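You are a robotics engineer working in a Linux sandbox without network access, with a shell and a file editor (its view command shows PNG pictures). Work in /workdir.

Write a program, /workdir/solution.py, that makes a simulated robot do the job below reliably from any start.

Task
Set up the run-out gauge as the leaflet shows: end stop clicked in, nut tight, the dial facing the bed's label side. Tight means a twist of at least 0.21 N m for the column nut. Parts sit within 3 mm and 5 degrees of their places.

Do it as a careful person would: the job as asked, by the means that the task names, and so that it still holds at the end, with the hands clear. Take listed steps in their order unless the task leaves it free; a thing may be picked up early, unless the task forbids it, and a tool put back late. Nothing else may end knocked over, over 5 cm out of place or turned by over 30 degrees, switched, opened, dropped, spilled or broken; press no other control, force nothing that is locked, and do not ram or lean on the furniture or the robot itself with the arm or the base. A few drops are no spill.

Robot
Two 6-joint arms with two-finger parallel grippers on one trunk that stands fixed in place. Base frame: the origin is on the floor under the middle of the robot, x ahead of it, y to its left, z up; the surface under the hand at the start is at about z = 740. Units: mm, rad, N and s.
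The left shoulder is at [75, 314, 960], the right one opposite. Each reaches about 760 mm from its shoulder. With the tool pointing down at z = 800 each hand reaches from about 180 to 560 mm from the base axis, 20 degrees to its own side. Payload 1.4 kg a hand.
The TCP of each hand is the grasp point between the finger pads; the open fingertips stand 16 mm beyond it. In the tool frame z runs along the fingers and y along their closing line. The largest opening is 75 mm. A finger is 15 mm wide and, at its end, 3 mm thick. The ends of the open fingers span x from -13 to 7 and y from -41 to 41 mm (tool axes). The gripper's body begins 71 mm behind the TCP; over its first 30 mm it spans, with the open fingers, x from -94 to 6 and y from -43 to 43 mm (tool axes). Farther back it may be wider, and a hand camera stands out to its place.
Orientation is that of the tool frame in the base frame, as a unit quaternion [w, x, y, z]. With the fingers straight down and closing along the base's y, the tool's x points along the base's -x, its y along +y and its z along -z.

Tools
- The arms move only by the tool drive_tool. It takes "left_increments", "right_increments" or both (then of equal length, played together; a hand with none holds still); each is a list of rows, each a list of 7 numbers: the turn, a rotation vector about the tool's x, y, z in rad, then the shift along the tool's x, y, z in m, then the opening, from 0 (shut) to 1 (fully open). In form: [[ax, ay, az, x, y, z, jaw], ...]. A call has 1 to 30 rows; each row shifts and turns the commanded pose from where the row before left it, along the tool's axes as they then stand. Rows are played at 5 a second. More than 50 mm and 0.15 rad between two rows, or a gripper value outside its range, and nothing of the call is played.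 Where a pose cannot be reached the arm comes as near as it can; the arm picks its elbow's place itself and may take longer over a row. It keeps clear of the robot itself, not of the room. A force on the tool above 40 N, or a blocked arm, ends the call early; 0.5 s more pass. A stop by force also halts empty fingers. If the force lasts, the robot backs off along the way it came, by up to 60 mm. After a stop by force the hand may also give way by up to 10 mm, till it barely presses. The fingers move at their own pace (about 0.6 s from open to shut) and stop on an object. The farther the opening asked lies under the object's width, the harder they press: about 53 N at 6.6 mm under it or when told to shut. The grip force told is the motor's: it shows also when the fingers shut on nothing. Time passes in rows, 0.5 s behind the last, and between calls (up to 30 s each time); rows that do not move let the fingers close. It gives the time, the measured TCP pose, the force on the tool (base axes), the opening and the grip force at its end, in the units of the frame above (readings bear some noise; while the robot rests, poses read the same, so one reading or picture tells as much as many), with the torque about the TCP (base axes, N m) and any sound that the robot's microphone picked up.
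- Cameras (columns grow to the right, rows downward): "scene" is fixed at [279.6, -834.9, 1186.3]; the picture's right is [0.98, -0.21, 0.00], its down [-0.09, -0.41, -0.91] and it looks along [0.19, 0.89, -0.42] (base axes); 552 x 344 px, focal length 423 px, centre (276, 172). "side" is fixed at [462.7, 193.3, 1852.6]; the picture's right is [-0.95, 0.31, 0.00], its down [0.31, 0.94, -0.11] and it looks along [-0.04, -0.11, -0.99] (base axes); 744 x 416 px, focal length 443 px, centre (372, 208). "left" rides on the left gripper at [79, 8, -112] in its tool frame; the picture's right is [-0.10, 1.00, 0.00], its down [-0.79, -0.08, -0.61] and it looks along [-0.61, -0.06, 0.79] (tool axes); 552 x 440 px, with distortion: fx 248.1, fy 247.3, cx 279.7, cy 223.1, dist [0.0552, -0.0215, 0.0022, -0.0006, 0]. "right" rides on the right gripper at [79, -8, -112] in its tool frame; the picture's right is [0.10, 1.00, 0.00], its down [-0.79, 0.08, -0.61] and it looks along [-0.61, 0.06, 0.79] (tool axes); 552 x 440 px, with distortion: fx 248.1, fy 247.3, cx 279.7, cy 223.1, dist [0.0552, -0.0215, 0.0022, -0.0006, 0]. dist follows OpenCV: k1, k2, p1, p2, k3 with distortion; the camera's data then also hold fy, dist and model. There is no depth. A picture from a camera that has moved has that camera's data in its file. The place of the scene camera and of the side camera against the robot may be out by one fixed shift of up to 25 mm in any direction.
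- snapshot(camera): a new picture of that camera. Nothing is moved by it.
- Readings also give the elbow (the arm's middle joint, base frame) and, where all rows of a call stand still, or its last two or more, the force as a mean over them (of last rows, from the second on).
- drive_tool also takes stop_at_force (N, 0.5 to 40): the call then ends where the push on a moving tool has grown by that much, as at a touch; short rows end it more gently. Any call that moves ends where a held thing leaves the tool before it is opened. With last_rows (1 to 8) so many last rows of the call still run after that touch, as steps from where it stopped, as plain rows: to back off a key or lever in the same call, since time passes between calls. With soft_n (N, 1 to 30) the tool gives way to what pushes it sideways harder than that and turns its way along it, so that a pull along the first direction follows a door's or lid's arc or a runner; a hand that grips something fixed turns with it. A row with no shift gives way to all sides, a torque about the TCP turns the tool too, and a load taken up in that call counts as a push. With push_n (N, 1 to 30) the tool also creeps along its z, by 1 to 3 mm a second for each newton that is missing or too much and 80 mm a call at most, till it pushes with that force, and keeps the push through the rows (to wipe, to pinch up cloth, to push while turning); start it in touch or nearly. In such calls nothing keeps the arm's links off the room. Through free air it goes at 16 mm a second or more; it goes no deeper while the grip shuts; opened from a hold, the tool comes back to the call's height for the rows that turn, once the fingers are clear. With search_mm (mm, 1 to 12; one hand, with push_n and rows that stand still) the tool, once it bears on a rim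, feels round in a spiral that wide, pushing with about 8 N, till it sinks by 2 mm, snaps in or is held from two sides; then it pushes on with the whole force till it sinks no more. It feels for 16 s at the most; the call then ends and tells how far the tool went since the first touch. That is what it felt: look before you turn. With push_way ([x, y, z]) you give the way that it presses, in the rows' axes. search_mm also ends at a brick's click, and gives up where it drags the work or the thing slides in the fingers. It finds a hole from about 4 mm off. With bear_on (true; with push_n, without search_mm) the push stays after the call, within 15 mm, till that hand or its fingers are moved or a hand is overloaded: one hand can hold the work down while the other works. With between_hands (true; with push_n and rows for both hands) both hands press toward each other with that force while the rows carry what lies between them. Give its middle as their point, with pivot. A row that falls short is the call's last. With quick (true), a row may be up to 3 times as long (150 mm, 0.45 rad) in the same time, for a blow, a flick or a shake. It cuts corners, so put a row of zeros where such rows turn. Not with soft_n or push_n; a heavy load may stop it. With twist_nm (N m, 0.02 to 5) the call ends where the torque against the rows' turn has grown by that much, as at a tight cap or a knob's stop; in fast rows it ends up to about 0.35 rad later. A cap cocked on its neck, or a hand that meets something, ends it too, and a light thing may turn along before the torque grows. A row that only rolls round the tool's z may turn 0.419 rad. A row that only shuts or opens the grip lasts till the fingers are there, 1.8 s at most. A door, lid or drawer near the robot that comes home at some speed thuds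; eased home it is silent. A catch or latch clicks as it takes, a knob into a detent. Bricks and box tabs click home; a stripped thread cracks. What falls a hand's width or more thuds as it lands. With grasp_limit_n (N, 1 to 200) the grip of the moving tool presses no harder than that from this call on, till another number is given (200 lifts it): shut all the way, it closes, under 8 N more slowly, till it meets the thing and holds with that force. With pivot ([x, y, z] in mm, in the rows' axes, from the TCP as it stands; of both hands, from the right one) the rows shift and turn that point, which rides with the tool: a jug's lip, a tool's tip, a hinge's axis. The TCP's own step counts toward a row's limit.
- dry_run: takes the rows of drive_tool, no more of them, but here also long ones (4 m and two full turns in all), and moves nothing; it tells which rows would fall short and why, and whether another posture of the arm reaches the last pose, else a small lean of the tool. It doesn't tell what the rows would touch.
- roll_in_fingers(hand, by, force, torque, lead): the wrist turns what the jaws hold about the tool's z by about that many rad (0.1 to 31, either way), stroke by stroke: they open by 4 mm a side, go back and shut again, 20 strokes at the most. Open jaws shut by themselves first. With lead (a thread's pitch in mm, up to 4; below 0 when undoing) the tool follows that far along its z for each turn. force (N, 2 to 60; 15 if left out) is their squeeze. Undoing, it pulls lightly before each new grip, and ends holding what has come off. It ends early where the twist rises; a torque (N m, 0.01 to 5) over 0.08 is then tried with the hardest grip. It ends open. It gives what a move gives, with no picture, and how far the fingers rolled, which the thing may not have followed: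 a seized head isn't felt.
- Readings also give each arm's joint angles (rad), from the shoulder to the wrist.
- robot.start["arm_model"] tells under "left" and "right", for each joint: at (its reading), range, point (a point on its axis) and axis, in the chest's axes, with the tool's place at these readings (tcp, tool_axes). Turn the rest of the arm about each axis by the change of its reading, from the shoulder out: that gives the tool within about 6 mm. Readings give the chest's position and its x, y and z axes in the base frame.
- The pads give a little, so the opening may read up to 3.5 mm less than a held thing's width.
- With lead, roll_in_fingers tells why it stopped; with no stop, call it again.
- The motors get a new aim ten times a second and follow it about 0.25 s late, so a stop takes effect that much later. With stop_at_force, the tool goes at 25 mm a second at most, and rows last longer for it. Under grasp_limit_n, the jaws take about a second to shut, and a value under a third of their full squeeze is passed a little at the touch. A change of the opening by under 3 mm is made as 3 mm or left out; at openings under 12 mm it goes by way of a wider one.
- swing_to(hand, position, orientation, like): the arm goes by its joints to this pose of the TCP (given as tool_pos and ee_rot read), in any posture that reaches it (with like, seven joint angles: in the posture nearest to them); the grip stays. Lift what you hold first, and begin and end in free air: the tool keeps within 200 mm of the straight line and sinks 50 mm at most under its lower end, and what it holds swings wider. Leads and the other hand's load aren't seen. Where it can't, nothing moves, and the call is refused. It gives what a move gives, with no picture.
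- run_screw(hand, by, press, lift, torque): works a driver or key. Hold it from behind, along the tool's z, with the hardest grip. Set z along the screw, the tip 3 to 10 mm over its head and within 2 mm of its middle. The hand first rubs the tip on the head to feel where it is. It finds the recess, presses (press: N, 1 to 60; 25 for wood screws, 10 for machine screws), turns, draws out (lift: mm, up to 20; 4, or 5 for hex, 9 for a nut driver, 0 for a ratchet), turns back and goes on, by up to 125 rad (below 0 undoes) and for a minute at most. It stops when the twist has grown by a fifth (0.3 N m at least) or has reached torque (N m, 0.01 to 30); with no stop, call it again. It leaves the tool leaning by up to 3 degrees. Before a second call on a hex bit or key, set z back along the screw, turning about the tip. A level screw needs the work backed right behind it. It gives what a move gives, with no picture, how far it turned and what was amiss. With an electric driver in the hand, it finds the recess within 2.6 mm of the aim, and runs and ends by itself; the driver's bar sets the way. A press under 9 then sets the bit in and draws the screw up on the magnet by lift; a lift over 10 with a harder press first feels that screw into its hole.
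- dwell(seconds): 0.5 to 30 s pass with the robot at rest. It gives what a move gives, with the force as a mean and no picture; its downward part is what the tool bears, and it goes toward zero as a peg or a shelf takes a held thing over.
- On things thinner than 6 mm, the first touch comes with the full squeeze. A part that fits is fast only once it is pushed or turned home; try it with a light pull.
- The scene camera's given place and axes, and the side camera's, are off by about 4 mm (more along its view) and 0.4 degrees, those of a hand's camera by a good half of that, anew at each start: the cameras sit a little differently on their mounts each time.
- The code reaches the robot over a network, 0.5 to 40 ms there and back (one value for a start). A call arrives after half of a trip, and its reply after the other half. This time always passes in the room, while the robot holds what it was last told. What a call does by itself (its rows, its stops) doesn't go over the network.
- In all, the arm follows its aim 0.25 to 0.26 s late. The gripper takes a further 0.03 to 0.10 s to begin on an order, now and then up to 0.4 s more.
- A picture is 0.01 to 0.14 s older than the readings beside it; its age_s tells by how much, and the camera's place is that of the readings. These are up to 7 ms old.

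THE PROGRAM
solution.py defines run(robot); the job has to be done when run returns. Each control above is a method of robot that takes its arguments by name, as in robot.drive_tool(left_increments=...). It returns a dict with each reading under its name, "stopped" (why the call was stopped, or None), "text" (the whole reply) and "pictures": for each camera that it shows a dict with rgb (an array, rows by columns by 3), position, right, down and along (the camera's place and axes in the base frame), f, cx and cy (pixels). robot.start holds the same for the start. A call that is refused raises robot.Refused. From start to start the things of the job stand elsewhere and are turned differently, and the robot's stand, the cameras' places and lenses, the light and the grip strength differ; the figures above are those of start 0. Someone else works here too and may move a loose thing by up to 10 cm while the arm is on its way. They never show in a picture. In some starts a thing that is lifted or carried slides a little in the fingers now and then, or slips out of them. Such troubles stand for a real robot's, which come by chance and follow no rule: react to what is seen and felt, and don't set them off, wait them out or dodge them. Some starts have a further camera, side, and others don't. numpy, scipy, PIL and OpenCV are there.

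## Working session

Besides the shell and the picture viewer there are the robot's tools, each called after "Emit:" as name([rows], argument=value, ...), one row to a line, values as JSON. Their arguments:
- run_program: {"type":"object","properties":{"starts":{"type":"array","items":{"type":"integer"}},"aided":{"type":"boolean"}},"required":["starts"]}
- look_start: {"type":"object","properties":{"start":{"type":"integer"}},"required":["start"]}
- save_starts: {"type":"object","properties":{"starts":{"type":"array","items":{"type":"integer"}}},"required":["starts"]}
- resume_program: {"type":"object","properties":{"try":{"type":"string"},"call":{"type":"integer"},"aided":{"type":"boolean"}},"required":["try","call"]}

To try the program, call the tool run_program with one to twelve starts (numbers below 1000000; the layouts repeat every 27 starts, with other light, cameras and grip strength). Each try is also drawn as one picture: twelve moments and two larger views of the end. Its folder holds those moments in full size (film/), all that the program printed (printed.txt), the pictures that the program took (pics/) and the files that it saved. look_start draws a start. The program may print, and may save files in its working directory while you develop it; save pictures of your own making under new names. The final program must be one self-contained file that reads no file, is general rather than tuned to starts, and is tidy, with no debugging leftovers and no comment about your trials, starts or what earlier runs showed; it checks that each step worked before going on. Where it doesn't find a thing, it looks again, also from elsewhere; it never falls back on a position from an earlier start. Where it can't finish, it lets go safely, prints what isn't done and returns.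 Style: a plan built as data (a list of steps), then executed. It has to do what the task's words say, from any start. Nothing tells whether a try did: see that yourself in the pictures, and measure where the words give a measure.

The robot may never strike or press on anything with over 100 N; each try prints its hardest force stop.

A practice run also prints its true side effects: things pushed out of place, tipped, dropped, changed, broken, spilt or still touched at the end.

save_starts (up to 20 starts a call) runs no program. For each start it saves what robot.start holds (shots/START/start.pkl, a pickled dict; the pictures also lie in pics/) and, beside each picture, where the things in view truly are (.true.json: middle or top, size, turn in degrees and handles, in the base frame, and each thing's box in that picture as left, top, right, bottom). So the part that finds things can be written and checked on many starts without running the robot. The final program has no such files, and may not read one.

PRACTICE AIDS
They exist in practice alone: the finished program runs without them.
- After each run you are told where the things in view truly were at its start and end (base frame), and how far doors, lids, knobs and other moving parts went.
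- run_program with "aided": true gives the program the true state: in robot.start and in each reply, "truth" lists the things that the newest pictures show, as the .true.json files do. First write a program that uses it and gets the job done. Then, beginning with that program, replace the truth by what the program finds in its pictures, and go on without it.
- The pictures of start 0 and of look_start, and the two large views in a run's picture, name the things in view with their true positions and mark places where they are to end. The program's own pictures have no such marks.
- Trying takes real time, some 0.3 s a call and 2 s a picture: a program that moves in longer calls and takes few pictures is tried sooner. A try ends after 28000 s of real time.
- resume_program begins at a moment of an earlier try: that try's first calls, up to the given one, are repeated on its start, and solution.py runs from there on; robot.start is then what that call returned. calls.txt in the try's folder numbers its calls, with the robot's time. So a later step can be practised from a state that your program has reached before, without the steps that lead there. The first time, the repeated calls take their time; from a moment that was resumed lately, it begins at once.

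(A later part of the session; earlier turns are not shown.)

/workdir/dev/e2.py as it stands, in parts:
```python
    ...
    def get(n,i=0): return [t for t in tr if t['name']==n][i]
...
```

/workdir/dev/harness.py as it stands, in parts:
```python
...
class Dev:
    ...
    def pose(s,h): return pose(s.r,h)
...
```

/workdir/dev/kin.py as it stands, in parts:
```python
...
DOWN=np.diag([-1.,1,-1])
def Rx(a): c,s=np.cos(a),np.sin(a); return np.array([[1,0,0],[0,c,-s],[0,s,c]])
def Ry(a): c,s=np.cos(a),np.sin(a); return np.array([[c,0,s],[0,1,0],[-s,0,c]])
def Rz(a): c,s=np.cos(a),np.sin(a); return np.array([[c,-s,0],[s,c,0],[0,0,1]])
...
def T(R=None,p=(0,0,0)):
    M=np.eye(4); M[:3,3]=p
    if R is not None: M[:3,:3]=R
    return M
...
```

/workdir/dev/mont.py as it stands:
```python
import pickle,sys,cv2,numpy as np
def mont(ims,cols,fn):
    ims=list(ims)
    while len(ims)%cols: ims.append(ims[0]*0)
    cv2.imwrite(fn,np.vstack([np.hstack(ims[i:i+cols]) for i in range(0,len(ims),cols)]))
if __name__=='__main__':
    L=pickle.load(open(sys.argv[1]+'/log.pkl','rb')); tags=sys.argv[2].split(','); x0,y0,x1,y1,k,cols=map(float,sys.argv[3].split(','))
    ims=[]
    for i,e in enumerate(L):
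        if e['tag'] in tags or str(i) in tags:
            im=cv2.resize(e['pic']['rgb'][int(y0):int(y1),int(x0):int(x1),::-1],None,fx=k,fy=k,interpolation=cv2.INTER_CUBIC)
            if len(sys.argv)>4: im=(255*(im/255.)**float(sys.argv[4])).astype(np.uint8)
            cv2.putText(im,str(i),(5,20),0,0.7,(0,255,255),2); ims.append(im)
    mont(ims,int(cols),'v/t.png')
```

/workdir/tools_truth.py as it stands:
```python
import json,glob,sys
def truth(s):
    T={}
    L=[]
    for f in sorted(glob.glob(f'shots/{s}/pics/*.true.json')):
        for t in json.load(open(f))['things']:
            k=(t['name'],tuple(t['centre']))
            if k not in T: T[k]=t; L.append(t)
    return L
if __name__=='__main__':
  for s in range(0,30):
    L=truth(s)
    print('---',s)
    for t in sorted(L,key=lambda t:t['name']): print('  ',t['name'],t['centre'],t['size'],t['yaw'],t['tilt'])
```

View /workdir/v/t.png

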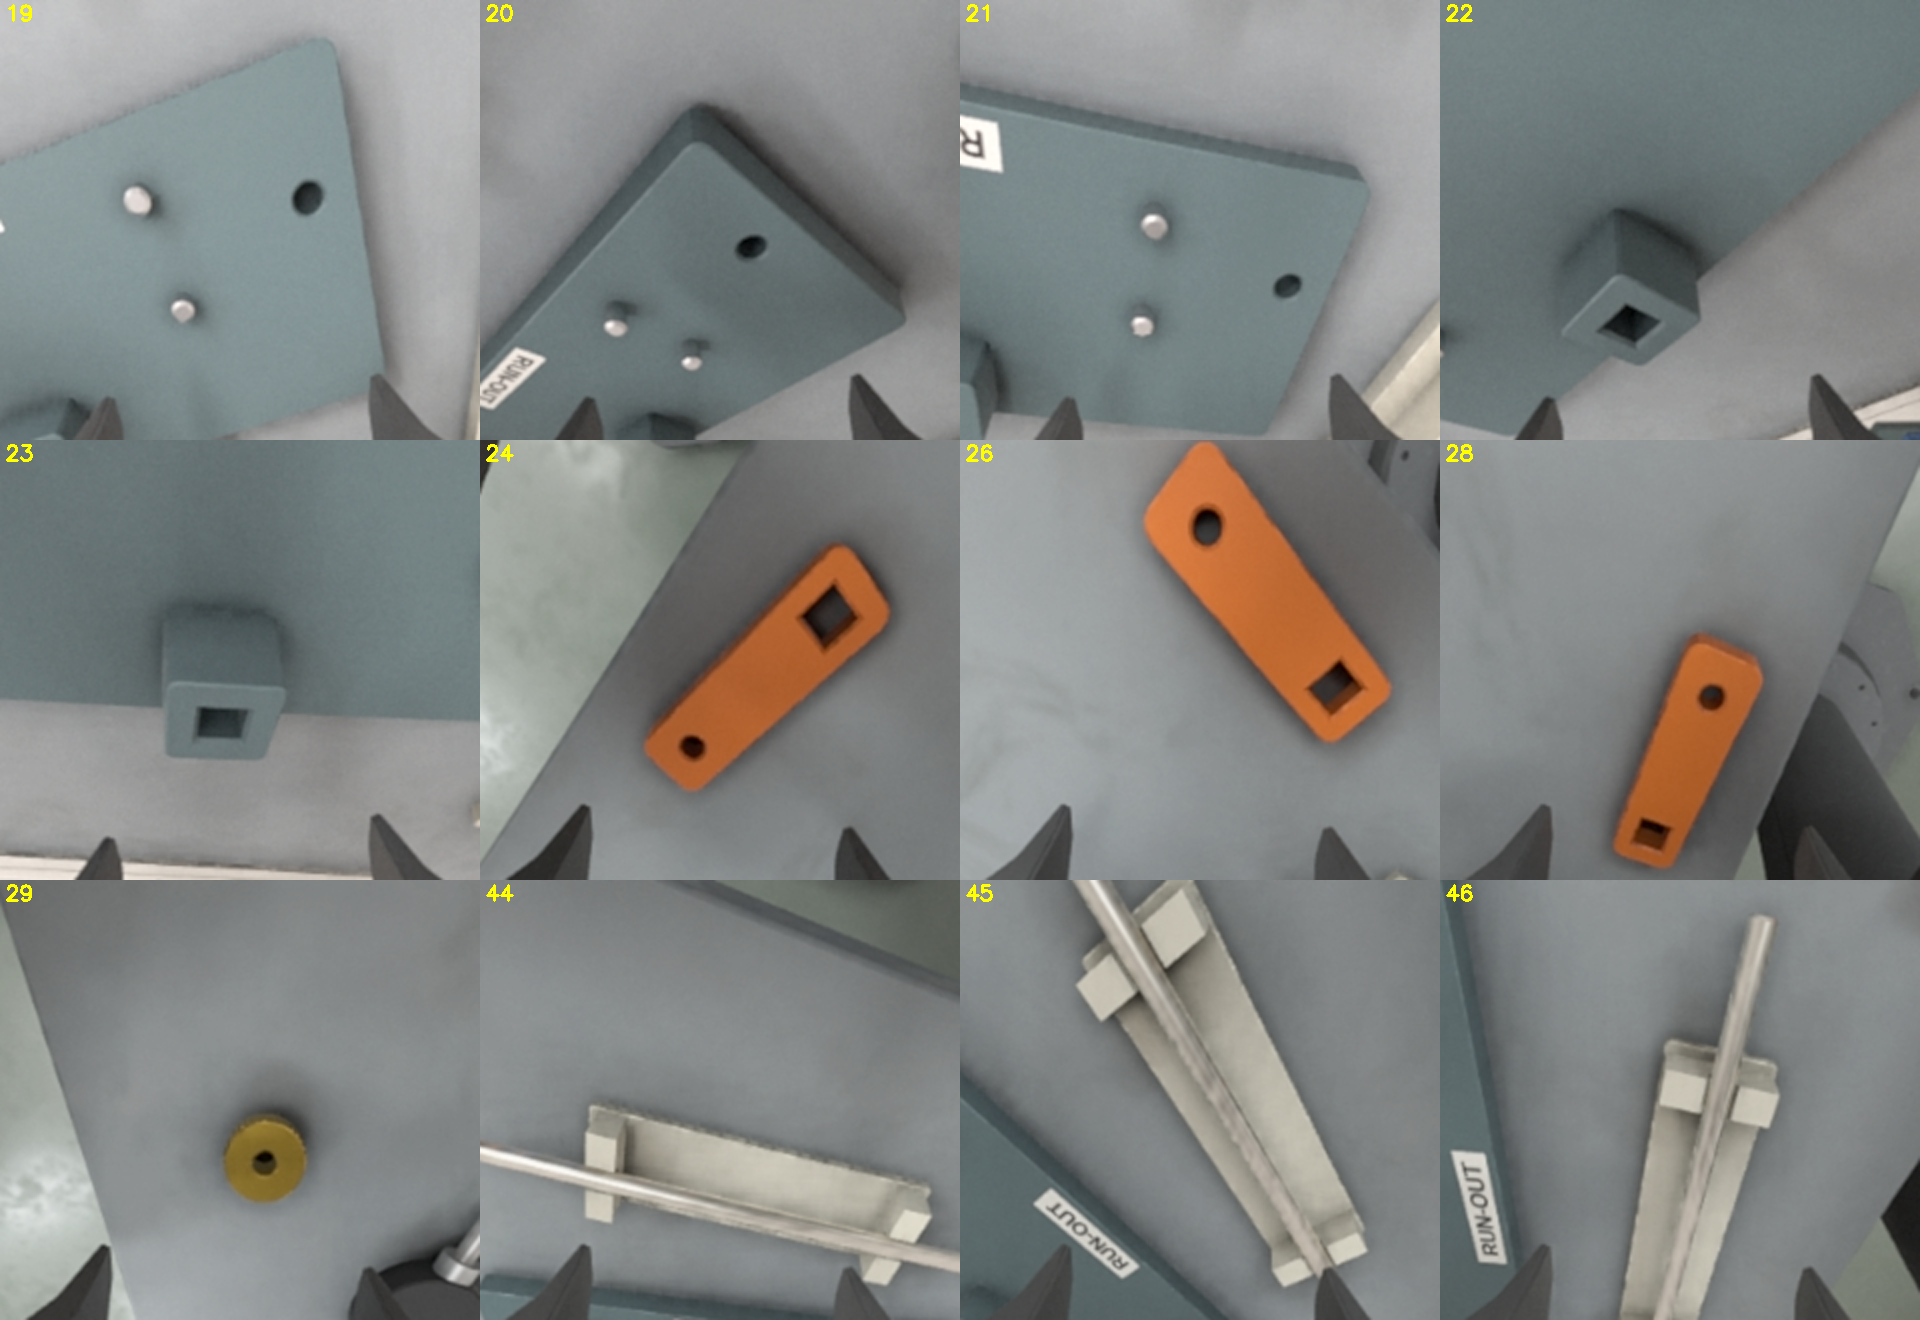

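View /workdir/v/t2.png

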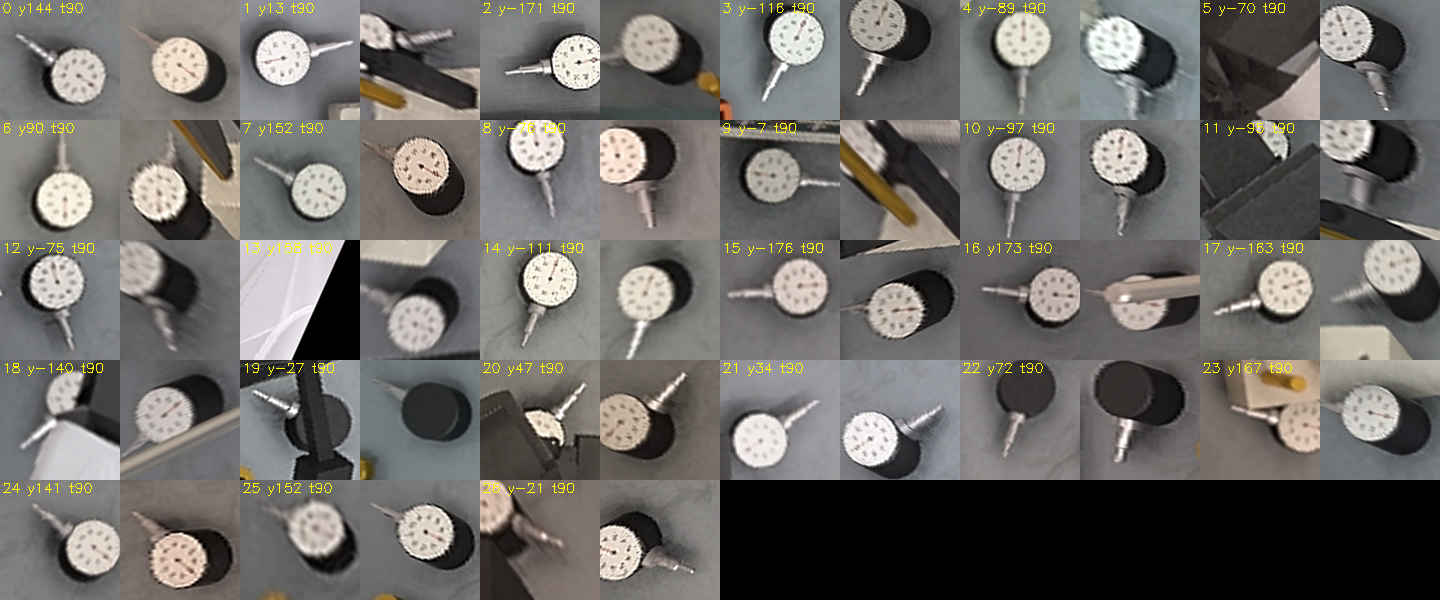

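```bash
cd /workdir
cat > dev/vis.py <<'E'
import cv2
def unit(v): return v/np.linalg.norm(v,axis=-1,keepdims=True)
def apply(M,P): return P@M[:3,:3].T+M[:3,3]
def inv(M): return T(M[:3,:3].T,-M[:3,:3].T@M[:3,3])
def expm(x): return T(cv2.Rodrigues(np.array(x[3:6],float))[0],x[:3])
def logm(M): return np.r_[M[:3,3],Rot.from_matrix(M[:3,:3]).as_rotvec()]
def outline(w,h,r,step=2.):
    """points and outward normals round a w x h rectangle with corner radius r"""
    P,N=[],[]
    for k in range(4):
        a,b=((w,h),(h,w))[k%2]; R=Rz(k*np.pi/2)
        n=int((b-2*r)/step+0.37)
        for t in (np.arange(n)+.5)/max(n,1)-.5: P.append(R@[a/2,t*(b-2*r),0]); N.append(R[:,0])
        n=int(r*np.pi/2/step*1.3+0.63)
        for t in (np.arange(n)+.5)/max(n,1)*np.pi/2:
            d=np.array([np.cos(t),np.sin(t),0]); P.append(R@(d*r+[a/2-r,b/2-r,0])); N.append(R@d)
    return np.array(P),np.array(N)
Z=np.array([0,0,1.])
class Shape:
    def __init__(s,step=2.):
        s.step=step; s.solids=[]; s.e=[]; s.posts=[]
    def _edge(s,M,P,n1,n2,keep=False):
        n1,n2=np.broadcast_to(n1,P.shape),np.broadcast_to(n2,P.shape)
        s.e.append(np.c_[apply(M,P),n1@M[:3,:3].T,n2@M[:3,:3].T,np.full(len(P),keep)])
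    def block(s,w,h,z0,z1,r=0,x=0,y=0,M=None,foot=True):
        M=(np.eye(4) if M is None else M)@T(None,(x,y,0))
        P,N=outline(w,h,r,s.step)
        s._edge(M,P+z1*Z,N,Z)
        if foot: s._edge(M,P+z0*Z,N,-Z)
        n=max(1,int((z1-z0)/s.step+0.37)); zs=(z0+(np.arange(n)+.5)/n*(z1-z0))[:,None]*Z
        for i,j in ((1,1),(-1,1),(-1,-1),(1,-1)):
            c=np.array([i*(w/2-r),j*(h/2-r),0])
            if r<2.5: s._edge(M,c+r*.707*np.array([i,j,0])+zs,[i,0,0],[0,j,0])
            else: s.posts.append(np.c_[apply(M,c+zs),np.tile(np.r_[M[:3,2],r,M[:3,0]*i,M[:3,1]*j],(n,1))])
        a=np.arange(0,2*np.pi,np.pi/2 if r<2.5 else np.pi/4 if r<min(w,h)/3 else np.pi/10)
        N=np.r_[np.c_[np.cos(a),np.sin(a),0*a],[Z,-Z]]
        d=np.r_[(np.abs(N[:-2,:2])@[w/2-r,h/2-r])+r,z1,-z0]
        N=N@M[:3,:3].T; s.solids.append(np.c_[N,d+N@M[:3,3]])
        return s
    def rod(s,d,z0,z1,**k): return s.block(d,d,z0,z1,d/2,**k) if d>=5 else s.thin(d,z0,z1,**k)
    def thin(s,d,z0,z1,x=0,y=0,M=None,foot=True):
        M=(np.eye(4) if M is None else M)@T(None,(x,y,0)); n=int((z1-z0)/s.step+0.37)
        zs=(z0+(np.arange(n)+.5)/n*(z1-z0))[:,None]*Z
        for i in (1,-1):
            for j in (1,-1): s.posts.append(np.c_[apply(M,zs),np.tile(np.r_[M[:3,2],d/2,M[:3,0]*i,M[:3,1]*j],(n,1))])
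        return s
    def mark(s,w,h,z,r=0,x=0,y=0,M=None):
        M=(np.eye(4) if M is None else M)@T(None,(x,y,0)); P,N=outline(w,h,r,s.step*.75)
        s._edge(M,P+z*Z,-N,Z,True); return s
    def inside(s,P,grow=0.):
        return np.any([(P@S[:,:3].T-S[:,3]<grow).all(1) for S in s.solids],0)
    def done(s,mask=None):
        e=np.vstack(s.e); P,a,b=e[:,:3],e[:,3:6],e[:,6:9]
        q=[s.inside(P+.7*(i*a+j*b)) for i,j in ((1,-1),(-1,1),(1,1))]
        keep=(e[:,9]>0)|((q[0]==q[1])&~q[2])|((q[0]!=q[1])&q[2])
        s.keep=keep if mask is None else mask
        s.edges=e[s.keep]; s.posts=np.vstack(s.posts) if len(s.posts) else np.zeros((0,13))
        return s
    def samples(s,eye):
        """edge points, tangents, facing flag for an eye (shape's frame)"""
        e=s.edges; v=unit(eye-e[:,:3]); fa,fb=(e[:,3:6]*v).sum(1),(e[:,6:9]*v).sum(1)
        ok=np.where(e[:,9]>0,fb>.12,np.maximum(fa,fb)>.03)
        P,Tn,OK=[e[:,:3]],[np.cross(e[:,3:6],e[:,6:9])],[ok]
        p=s.posts; ax,r=p[:,3:6],p[:,6:7]; v=eye-p[:,:3]; v-=(v*ax).sum(1,keepdims=True)*ax
        L=np.maximum(np.linalg.norm(v,axis=1,keepdims=True),r*1.01); v=v/L; c=r/L
        for sg in (1,-1):
            n=c*v+sg*np.sqrt(1-c*c)*np.cross(ax,v)
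            P.append(p[:,:3]+r*n); Tn.append(ax*sg); OK.append(((n*p[:,7:10]).sum(1)>=0)&((n*p[:,10:13]).sum(1)>0))
        return np.vstack(P),np.vstack(Tn),np.concatenate(OK)
    def hides(s,eye,P,grow=-.35):
        hid=np.zeros(len(P),bool)
        for S in s.solids:
            a=S[:,:3]@eye-S[:,3]-grow; b=P@S[:,:3].T-S[:,3]-grow
            t=a/np.where(np.abs(a-b)<1e-9,1e-9,a-b)
            lo=np.where(a>b,t,0).max(1); hi=np.where(a<b,t,1).min(1)
            hid|=np.maximum(lo,0)<np.minimum(hi,1)
        return hid
class View:
    def __init__(s,pic):
        s.rgb=pic['rgb']; s.img=s.rgb.astype('f4'); s.f=np.array([pic['f'],pic.get('fy',pic['f'])]); s.c=np.array([pic['cx'],pic['cy']])
        s.k=np.array(pic.get('dist',[0]*5),float)
        U,_,V=np.linalg.svd(np.array([pic['right'],pic['down'],pic['along']]).T); s.told=T(U@V,pic['position']); s.pose=s.told.copy()
    def project(s,Q):
        z=np.maximum(Q[...,2:3],5); p=np.clip(Q[...,:2]/z,-1.6,1.6); x,y=p[...,0],p[...,1]; r=x*x+y*y; k=s.k
        g=1+r*(k[0]+r*k[1])
        return np.stack([x*g+2*k[2]*x*y+k[3]*(r+2*x*x),y*g+k[2]*(r+2*y*y)+2*k[3]*x*y],-1)*s.f+s.c
    def ray(s,uv):
        K=np.array([[s.f[0],0,s.c[0]],[0,s.f[1],s.c[1]],[0,0,1]])
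        p=cv2.undistortPoints(np.array(uv,float).reshape(-1,1,2),K,s.k).reshape(-1,2)
        return np.c_[p,np.ones(len(p))]
    def at(s,uv,img=None):
        return cv2.remap(s.img if img is None else img,uv.astype('f4'),None,cv2.INTER_CUBIC,borderMode=cv2.BORDER_REPLICATE)
    def normals(s,Q,Tq):
        uv=s.project(Q); t=s.project(Q+.2*Tq)-uv; L=np.linalg.norm(t,axis=1)
        return uv,np.c_[t[:,1],-t[:,0]]/np.maximum(L,1e-9)[:,None],L*Q[:,2]/s.f[0]/.2
    def steps(s,uv,n,R):
        """offsets along n of colour steps, and their strength (0 where none)"""
        t=np.arange(-R-1.5,R+1.51,.5); tan=np.c_[-n[:,1],n[:,0]]
        pr=sum(s.at(uv[:,None]+n[:,None]*t[:,None]+k*tan[:,None]) for k in (-.8,0,.8))/3
        g=pr[:,2:]-pr[:,:-2]; m=g.mean(-1); g=np.sqrt(m*m+1.5*((g-m[...,None])**2).sum(-1))
        a,b,c=g[:,:-2],g[:,1:-1],g[:,2:]; peak=(b>=a)&(b>c)
        off=t[2:-2]+.25*(a-c)/np.minimum(a-2*b+c,-1e-6)
        return np.where(peak,off,99),np.where(peak,b,0)
def visible(view,C,shape,M,others):
    eye=apply(inv(M),C[:3,3]); P,Tn,ok=shape.samples(eye); X=inv(C)@M
    Q=apply(X,P); uv,n,L=view.normals(Q,Tn@X[:3,:3].T); h,w=view.rgb.shape[:2]
    ok&=(Q[:,2]>20)&(uv[:,0]>3)&(uv[:,0]<w-4)&(uv[:,1]>3)&(uv[:,1]<h-4)&(L>.25)
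    i=np.flatnonzero(ok)
    i=i[~shape.hides(eye,P[i])]
    for S,N,g in others:
        if len(i): K=inv(N); i=i[~S.hides(apply(K,C[:3,3]),apply(K@M,P[i]),g)]
    return i,P[i],Q[i],uv[i],n[i],L[i]
def overlay(view,C,items,k=3,box=None,gamma=.75,extra=()):
    im=cv2.resize((255*(view.rgb[...,::-1]/255.)**gamma).astype('u1'),None,fx=k,fy=k,interpolation=cv2.INTER_CUBIC); allp=[]
    for S,M in items:
        i,P,Q,uv,n,L=visible(view,C,S,M,[(a,b,-.35) for a,b in items if b is not M]+list(extra)); allp.append(uv)
        for p in (uv+.5)*k-.5: cv2.circle(im,(int(p[0]*8),int(p[1]*8)),7,(0,0,255) ,-1,cv2.LINE_AA,3)
    if box is not None: im=im[int(box[1]*k):int(box[3]*k),int(box[0]*k):int(box[2]*k)]
    return im
E
python3 - <<'E'
import sys,pickle
exec(open('dev/kin.py').read()); exec(open('dev/vis.py').read())
d=pickle.load(open('shots/1/start.pkl','rb'))
# rough plan view of the bed from several start pictures
from tools_truth import truth
ims=[]
for s in (1,2,3):
    d=pickle.load(open(f'shots/{s}/start.pkl','rb')); t=[t for t in truth(s) if 'bed' in t['name']][0]
    v=View(d['pictures']['side']); B=T(Rz(t['yaw']*D),t['centre'][:2]+[756])
    X,Y=np.meshgrid(np.arange(-170,170,.25),np.arange(80,-80,-.25))
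    im=v.at(v.project(apply(inv(v.pose)@B,np.stack([X,Y,0*X],-1))))[...,::-1].clip(0,255).astype('u1').copy(); ims.append(im)
cv2.imwrite('v/t.png',np.vstack(ims[:2]))
L=pickle.load(open('runs/007_start19/log.pkl','rb'))
ims=[(255*(e['pic']['rgb'][150:,:,::-1]/255.)**.55).astype('u1') for e in L if e['tag']=='jaw']
cv2.imwrite('v/t2.png',cv2.resize(np.vstack([np.hstack(ims[0:2]),np.hstack([ims[2],ims[4]])]),None,fx=1.7,fy=1.7,interpolation=cv2.INTER_CUBIC))
E
```

```text
(no output)
```

View /workdir/v/t.png

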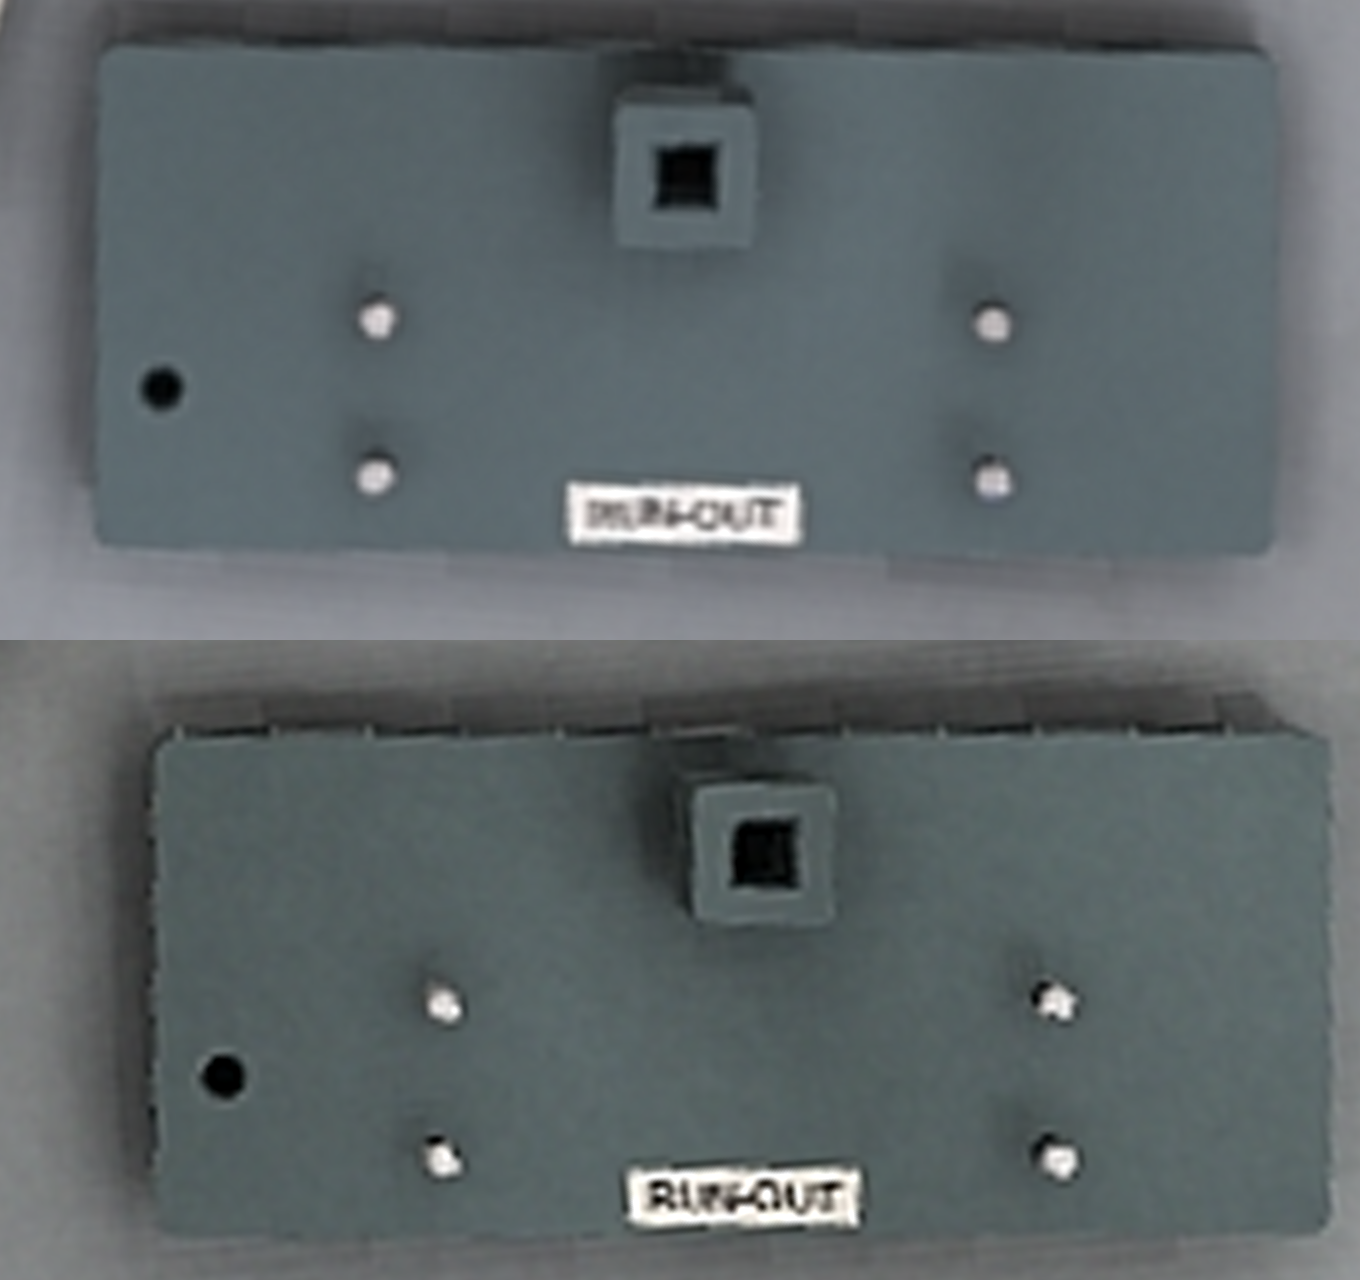

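View /workdir/v/t2.png

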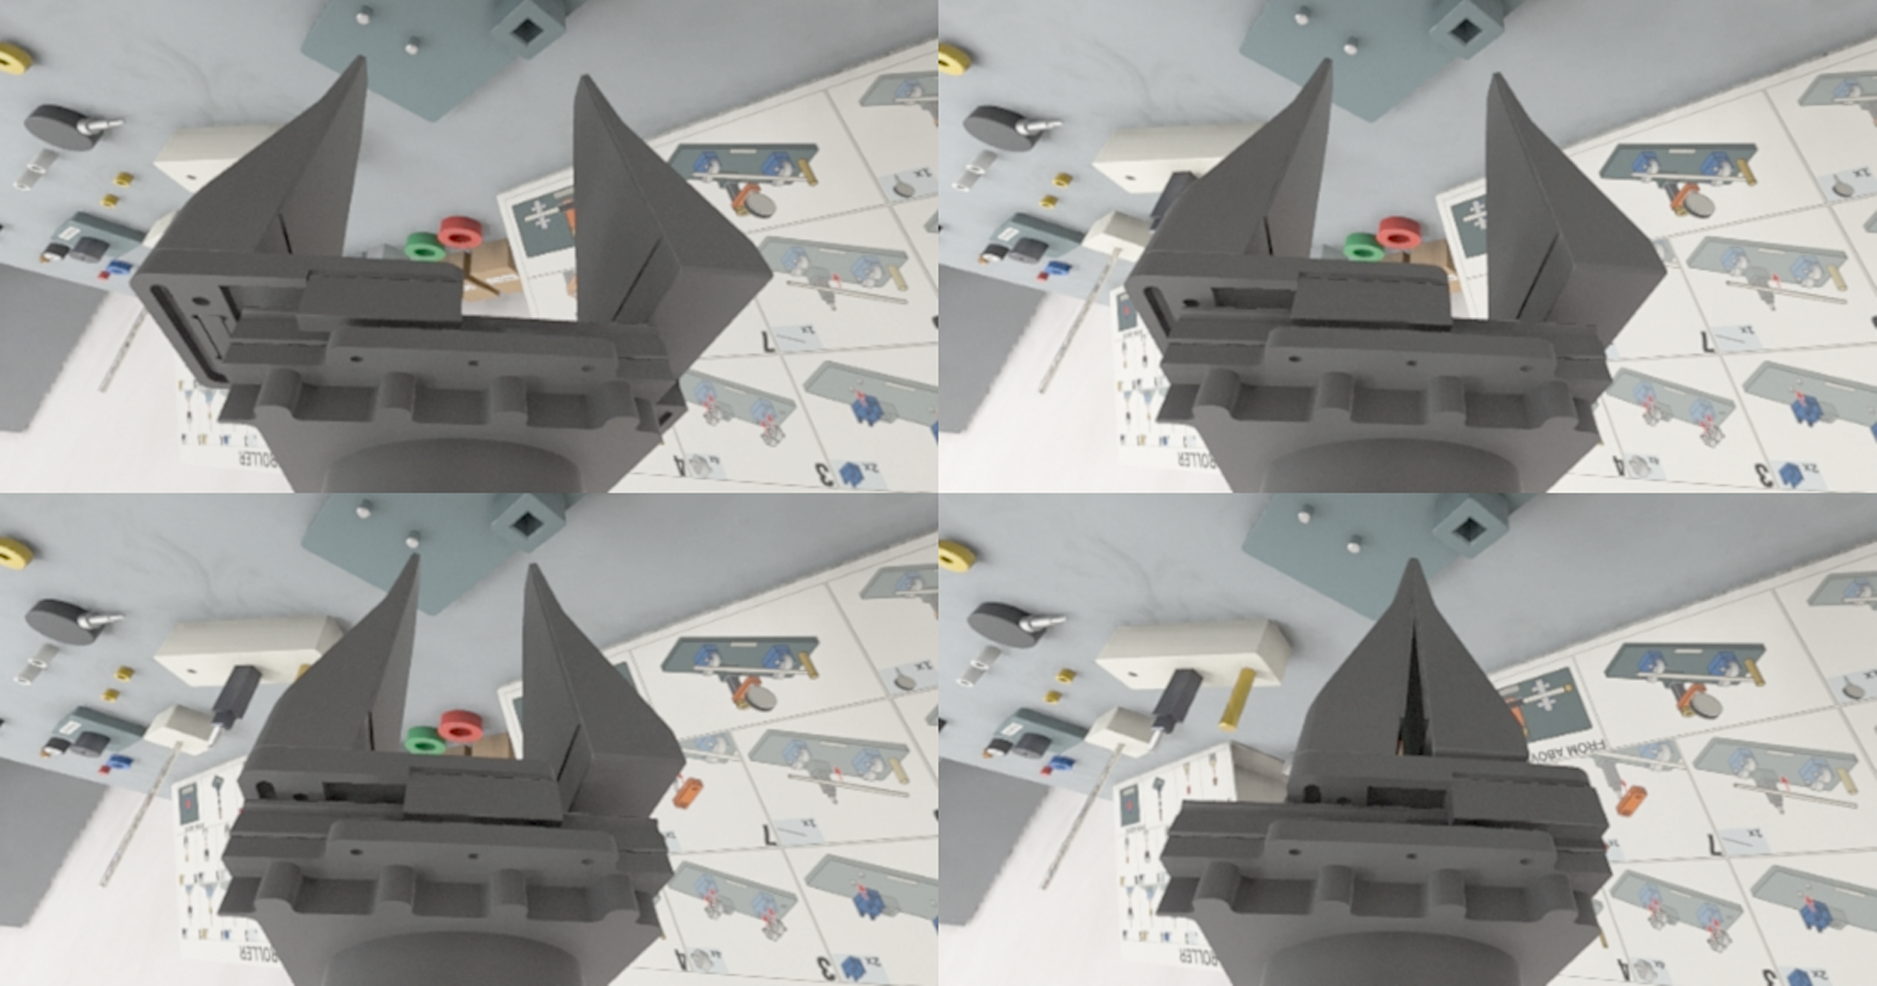

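```bash
cd /workdir; cat > dev/geo.py <<'E'
# parametric models for dimension fitting (dev)
AX=T(Ry(np.pi/2))   # local z -> x
def m_bed(p):
    s=Shape(2.5).block(p['L'],p['W'],0,p['t'],p['r']); s.step=1.5
    s.block(p['sw'],p['sw'],p['t'],p['sh'],p['sr'],y=p['sy'],foot=False).mark(p['hw'],p['hw'],p['sh'],y=p['sy'])
    for i in (1,-1):
        for j in (1,-1): s.rod(p['pd'],p['t'],p['ph'],x=i*p['px'],y=p['cy']+j*p['py'],foot=False)
    s.mark(p['ed'],p['ed'],p['t'],p['ed']/2,x=p['ex'],y=p['ey']).mark(p['lw'],p['lh'],p['t'],y=p['ly'])
    return s
def m_stand(p):
    s=Shape(1.5).block(p['w'],p['l'],0,p['b'])
    for i in (1,-1):
        x=i*(p['w']-p['t'])/2
        s.block(p['t'],p['l'],p['b']-1,p['nz'],x=x).block(p['t'],2*p['n0'],p['nz']-1,p['h'],x=x)
        for j in (1,-1): s.block(p['t'],p['l']/2-p['n1'],p['nz']-1,p['h'],x=x,y=j*(p['l']/2+p['n1'])/2)
        s.mark(p['hd'],p['hd'],p['b'],p['hd']/2,y=i*p['hy'])
    return s
def add_roller(s,p,y,z):
    M=T(None,(0,y,z))@AX
    return s.rod(p['D'],-p['ww']/2,p['ww']/2,M=M).rod(p['d'],-p['al']/2,p['al']/2,M=M)
def m_rack(p):
    s=Shape(2.).block(p['w'],p['l'],0,p['b'],p['r'])
    ys=[-69,-23,23,69]; e=[-p['wl']/2]+[y+k*p['nw']/2 for y in ys for k in (-1,1)]+[p['wl']/2]
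    for i in (1,-1):
        x=i*(p['wo']+p['wi'])/2; t=p['wo']-p['wi']
        s.block(t,p['wl'],p['b']-1,p['z']-p['d']/2,x=x)
        for a,b in zip(e[::2],e[1::2]): s.block(t,b-a,p['b'],p['h'],x=x,y=(a+b)/2)
    s.step=1.5
    for y in ys: add_roller(s,p,y,p['z'])
    return s
def m_holder(p):
    s=Shape(2.5).block(p['l'],p['w'],0,p['h'],p['r']).mark(p['hd'],p['hd'],p['h'],p['hd']/2,x=p['hx']); s.step=1.5
    s.block(p['cw'],p['cw'],p['h']-1,p['c1']).block(p['tw'],p['tw'],p['c1']-1,p['c2']).rod(p['sd'],p['c2']-1,p['c3'])
    s.rod(p['ed'],p['h']-1,p['e1'],x=p['ex'])
    return s
def m_arm(p):
    return Shape(1.5).block(p['w'],p['l'],0,p['h'],p['r']).mark(p['sq'],p['sq'],p['h'],y=p['sy']).mark(p['hd'],p['hd'],p['h'],p['hd']/2,y=p['hy'])
def m_nut(p): return Shape(1.5).rod(p['d'],0,p['h']).mark(p['hd'],p['hd'],p['h'],p['hd']/2)
def m_dial(p):
    M=T(Rx(np.pi/2),(0,0,p['z']))  # local z -> -y
    return Shape(1.5).rod(p['D'],0,p['h']).rod(p['d1'],26,p['z1'],M=M).rod(p['d2'],p['z1']-1,p['z2'],M=M).rod(p['d3'],p['z2']-1,p['z3'],M=M)
def m_rest(p):
    s=Shape(2.).block(p['l'],p['w'],0,p['b'],p['r'])
    for i in (1,-1):
        s.block(p['t'],p['pw'],p['b']-1,p['z']-p['d']/2,x=i*p['x'])
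        for j in (1,-1): s.block(p['t'],(p['pw']-p['nw'])/2,p['b'],p['h'],x=i*p['x'],y=j*(p['pw']+p['nw'])/4)
    s.step=2.5
    return s.rod(p['d'],-p['L']/2,p['L']/2,M=T(None,(0,0,p['z']))@AX)
GEO=dict(
 bed=(m_bed,dict(L=290,W=124,t=16,r=6,sw=34,sh=46,sr=3,sy=36,hw=15,pd=8,ph=26,px=76,cy=-22,py=19,ed=10.5,ex=-129,ey=-22,lw=57,lh=14,ly=-52)),
 stand=(m_stand,dict(w=27,l=58,b=14,t=7,nz=31,h=41,n0=12.5,n1=21.5,hd=9.5,hy=19)),
 rack=(m_rack,dict(w=60,l=184,b=12,r=5,wl=170,nw=9,wo=13.5,wi=7.5,z=35,h=41,d=8,D=32,ww=12,al=40)),
 holder=(m_holder,dict(l=168,w=56,h=42,r=5,hd=9,hx=58,cw=19,c1=91,tw=13,c2=104,sd=8,c3=121,ed=15,e1=100,ex=-62)),
 arm=(m_arm,dict(w=26,l=86,h=14,r=4,sq=14,sy=29,hd=9,hy=-29)),
 nut=(m_nut,dict(d=28,h=14,hd=9)),
 dial=(m_dial,dict(D=55,h=18,z=9,d1=14,z1=35,d2=8,z2=56,d3=4,z3=71.5)),
 rest=(m_rest,dict(l=156,w=44,b=6,r=3,t=12,pw=44,x=70,nw=10,h=26,z=24,d=9,L=240)))
def truth_poses(tr):
    N={'gauge bed':'bed','roller stand':'stand','nylon roller holder':'rack','nylon gauge holder':'holder','dial arm':'arm','column nut':'nut','small dial indicator':'dial','nylon bar rest':'rest'}
    out=[]
    for t in tr:
        if t['name'] in N:
            k=N[t['name']]; M=T(Rz(t['yaw']*D),t['centre'][:2]+[740])
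            out.append([k,M])
    return out
E
cat > dev/ba.py <<'E'
import sys,pickle,time,json,os
for f in ('kin','vis','geo'): exec(open(f'dev/{f}.py').read())
from mont import mont
if os.path.exists('dev/geo.json'):
    for k,v in json.load(open('dev/geo.json')).items(): GEO[k][1].update(v)
def build(): return {k:f(p).done() for k,(f,p) in GEO.items()}
def fingermask(v):
    m=np.zeros(v.rgb.shape[:2],'u1')
    for P in ([(212,180),(222,190),(208,345),(100,380),(70,315),(110,255)],[(345,180),(332,195),(335,345),(420,400),(490,320),(430,250)],[(130,295),(430,295),(450,440),(120,440)]):
        cv2.fillPoly(m,[np.array(P)],1)
    return cv2.dilate(m,np.ones((7,7),'u1'))
def gather(v,objs,S):
    out=[]; near=[(k,M) for k,M in objs]
    for o,(k,M) in enumerate(objs):
        q=apply(inv(v.pose),M[:3,3])
        if q[2]<30 or np.linalg.norm(q)>480: continue
        i,P,Q,uv,n,L=visible(v,v.pose,S[k],M,[(S[a],b,1.) for a,b in objs if b is not M and np.linalg.norm(b[:3,3]-M[:3,3])<260])
        ok=v.mask[uv[:,1].astype(int),uv[:,0].astype(int)]==0
        if ok.sum()>30: out.append((o,i[ok],P[ok],Q[ok],uv[ok],n[ok],L[ok]))
    return out
def coarse(v,objs,S,R=30):
    G=gather(v,objs,S)
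    if not G: return
    uv=np.vstack([g[4] for g in G]); n=np.vstack([g[5] for g in G])
    im=cv2.GaussianBlur(v.img,(0,0),1.5); gx,gy=cv2.Sobel(im,-1,1,0)/8,cv2.Sobel(im,-1,0,1)/8
    sel=np.random.RandomState(0).permutation(len(uv))[:400]; uv,n=uv[sel],n[sel]
    best=(-1,); Q=np.vstack([g[3] for g in G])[sel]
    for rz in (-3,-1.5,0,1.5,3):
        a=np.arange(-R,R+1,2)/248.; A,B=np.meshgrid(a,a); rv=np.c_[A.ravel(),B.ravel(),np.full(A.size,rz*D)]
        Rm=Rot.from_rotvec(rv).as_matrix(); p=v.project(np.einsum('nj,kji->kni',Q,Rm))
        g=np.linalg.norm(v.at(p,gx)*n[:,:1]+v.at(p,gy)*n[:,1:],axis=-1); g2=np.linalg.norm(v.at(p,gy)*n[:,:1]-v.at(p,gx)*n[:,1:],axis=-1)
        sc=((g-g2)/(g+g2+4)).mean(1); j=sc.argmax()
        if sc[j]>best[0]: best=(sc[j],Rm[j])
    v.pose=v.pose@T(best[1])
def jac_point(v,Q,n):
    z=Q[:,2]; return np.c_[n[:,0]*v.f[0]/z,n[:,1]*v.f[1]/z,-(n[:,0]*v.f[0]*Q[:,0]+n[:,1]*v.f[1]*Q[:,1])/z/z]
def match(v,uv,n,R,sig):
    off,g=v.steps(uv,n,R); sc=g/(g+12)*np.exp(-.5*(off/max(sig*1.5,1))**2); j=sc.argmax(1); k=np.arange(len(j))
    r,g=off[k,j],g[k,j]; w=g*g/(g*g+8**2)/(1+(r/sig)**2)**2
    return np.where(g>0,r,0),w*(g>2.5)
def ba(views,objs,sched,freegeo=(),freeobj=True,fixed=()):
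    obj0=[M.copy() for k,M in objs]
    for R,sig in sched:
        S=build(); names=[(k,a) for k in freegeo for a in GEO[k][1] if (k,a) not in fixed]; SP={}
        for k,a in names:
            for e in (.01,-.01):
                p=dict(GEO[k][1]); p[a]+=e
                try:
                    s=GEO[k][0](p).done(S[k].keep)
                    if len(s.posts)==len(S[k].posts): SP[k,a]=(s,e); break
                except IndexError: pass
        nv,no=len(views)*6,len(objs)*3; n_=nv+no+len(names); H=np.zeros((n_,n_)); b=np.zeros(n_); st=[]
        for c,v in enumerate(views):
            v.st=[0,0,0]
            for o,i,P,Q,uv,n,L in gather(v,objs,S):
                k,M=objs[o]; r,w=match(v,uv,n,R,sig); w=w*np.minimum(1,L*S[k].step*248/Q[:,2]/2)
                Jq=jac_point(v,Q,n); Jo=Jq@(inv(v.pose)@M)[:3,:3]
                cols=list(range(6*c,6*c+6))+list(range(nv+3*o,nv+3*o+3)); J=[-Jq,-np.cross(Q,Jq),Jo[:,:2],np.cross(P,Jo)[:,2:]]
                eye=apply(inv(M),v.pose[:3,3])
                for m,key in enumerate(names):
                    if key[0]==k and key in SP:
                        s,e=SP[key]; J.append((((s.samples(eye)[0][i]-P)/e)*Jo).sum(1)[:,None]); cols.append(nv+no+m)
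                J=np.hstack(J); H[np.ix_(cols,cols)]+=J.T@(J*w[:,None])/.25; b[cols]+=J.T@(w*r)/.25
                v.st=[v.st[0]+w.sum(),v.st[1]+(w*r*r).sum(),v.st[2]+len(w)]
            sl=np.arange(6*c,6*c+6); pw=1/np.r_[[8.]*3,[.06]*3]**2; H[sl,sl]+=pw; b[sl]-=pw*logm(inv(v.told)@v.pose)
            v.H=H[6*c:6*c+6,6*c:6*c+6].copy()
        for o,(k,M) in enumerate(objs):
            sl=np.arange(nv+3*o,nv+3*o+3); pw=1/np.array([.4,.4,.006])**2*(1 if freeobj else 1e6)*(.01 if k=='dial' else 1); H[sl,sl]+=pw; b[sl]-=pw*logm(inv(obj0[o])@M)[[0,1,5]]
        sl=np.arange(nv+no,n_); H[sl,sl]+=2
        x=np.linalg.solve(H,b)
        for c,v in enumerate(views): v.pose=v.pose@expm(x[6*c:6*c+6])
        for o in range(len(objs)): d=x[nv+3*o:nv+3*o+3]; objs[o][1]=objs[o][1]@expm([d[0],d[1],0,0,0,d[2]])
        for m,(k,a) in enumerate(names): GEO[k][1][a]+=float(np.clip(x[nv+no+m],-1.5,1.5))
        t=np.sum([v.st for v in views],0); print(R,sig,'rms %.3f inl %.3f'%(np.sqrt(t[1]/t[0]),t[0]/t[2]),flush=True)
def show(views,objs,idx,box,k=3,cols=3,fn='v/t.png'):
    S=build(); ims=[]
    for i in idx:
        im=overlay(views[i],views[i].pose,[(S[a],M) for a,M in objs],k,box).copy(); cv2.putText(im,str(i),(5,20),0,.7,(0,255,255),2); ims.append(im)
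    mont(ims,cols,fn)
E
cat > dev/ba1.py <<'E'
exec(open('dev/ba.py').read())
sys.path.insert(0,'.')
from tools_truth import truth
L=[e for e in pickle.load(open('runs/007_start19/log.pkl','rb')) if e['tag']!='jaw']
objs=truth_poses(truth(19))
for o in objs:
    if o[0]=='dial': o[1]=o[1]@T(Rz(np.pi),(0,-22,0))
views=[View(e['pic']) for e in L]; S=build()
for v in views: v.mask=fingermask(v); coarse(v,objs,S)
ba(views,objs,[(8,4),(8,3),(6,2),(5,2),(4,1.5)],freeobj=False)
pickle.dump(([v.pose for v in views],objs),open('dev/ba1.pkl','wb'))
show(views,objs,[1,7,14,20,24,35,41,45,48],(60,0,500,300),1.5)
E
time python3 dev/ba1.py
```

```text
8 4 rms 1.752 inl 0.381
8 3 rms 1.233 inl 0.393
6 2 rms 0.865 inl 0.362
5 2 rms 0.832 inl 0.375
4 1.5 rms 0.675 inl 0.341
real	0m34.800s
user	0m38.455s
sys	0m2.255s
```

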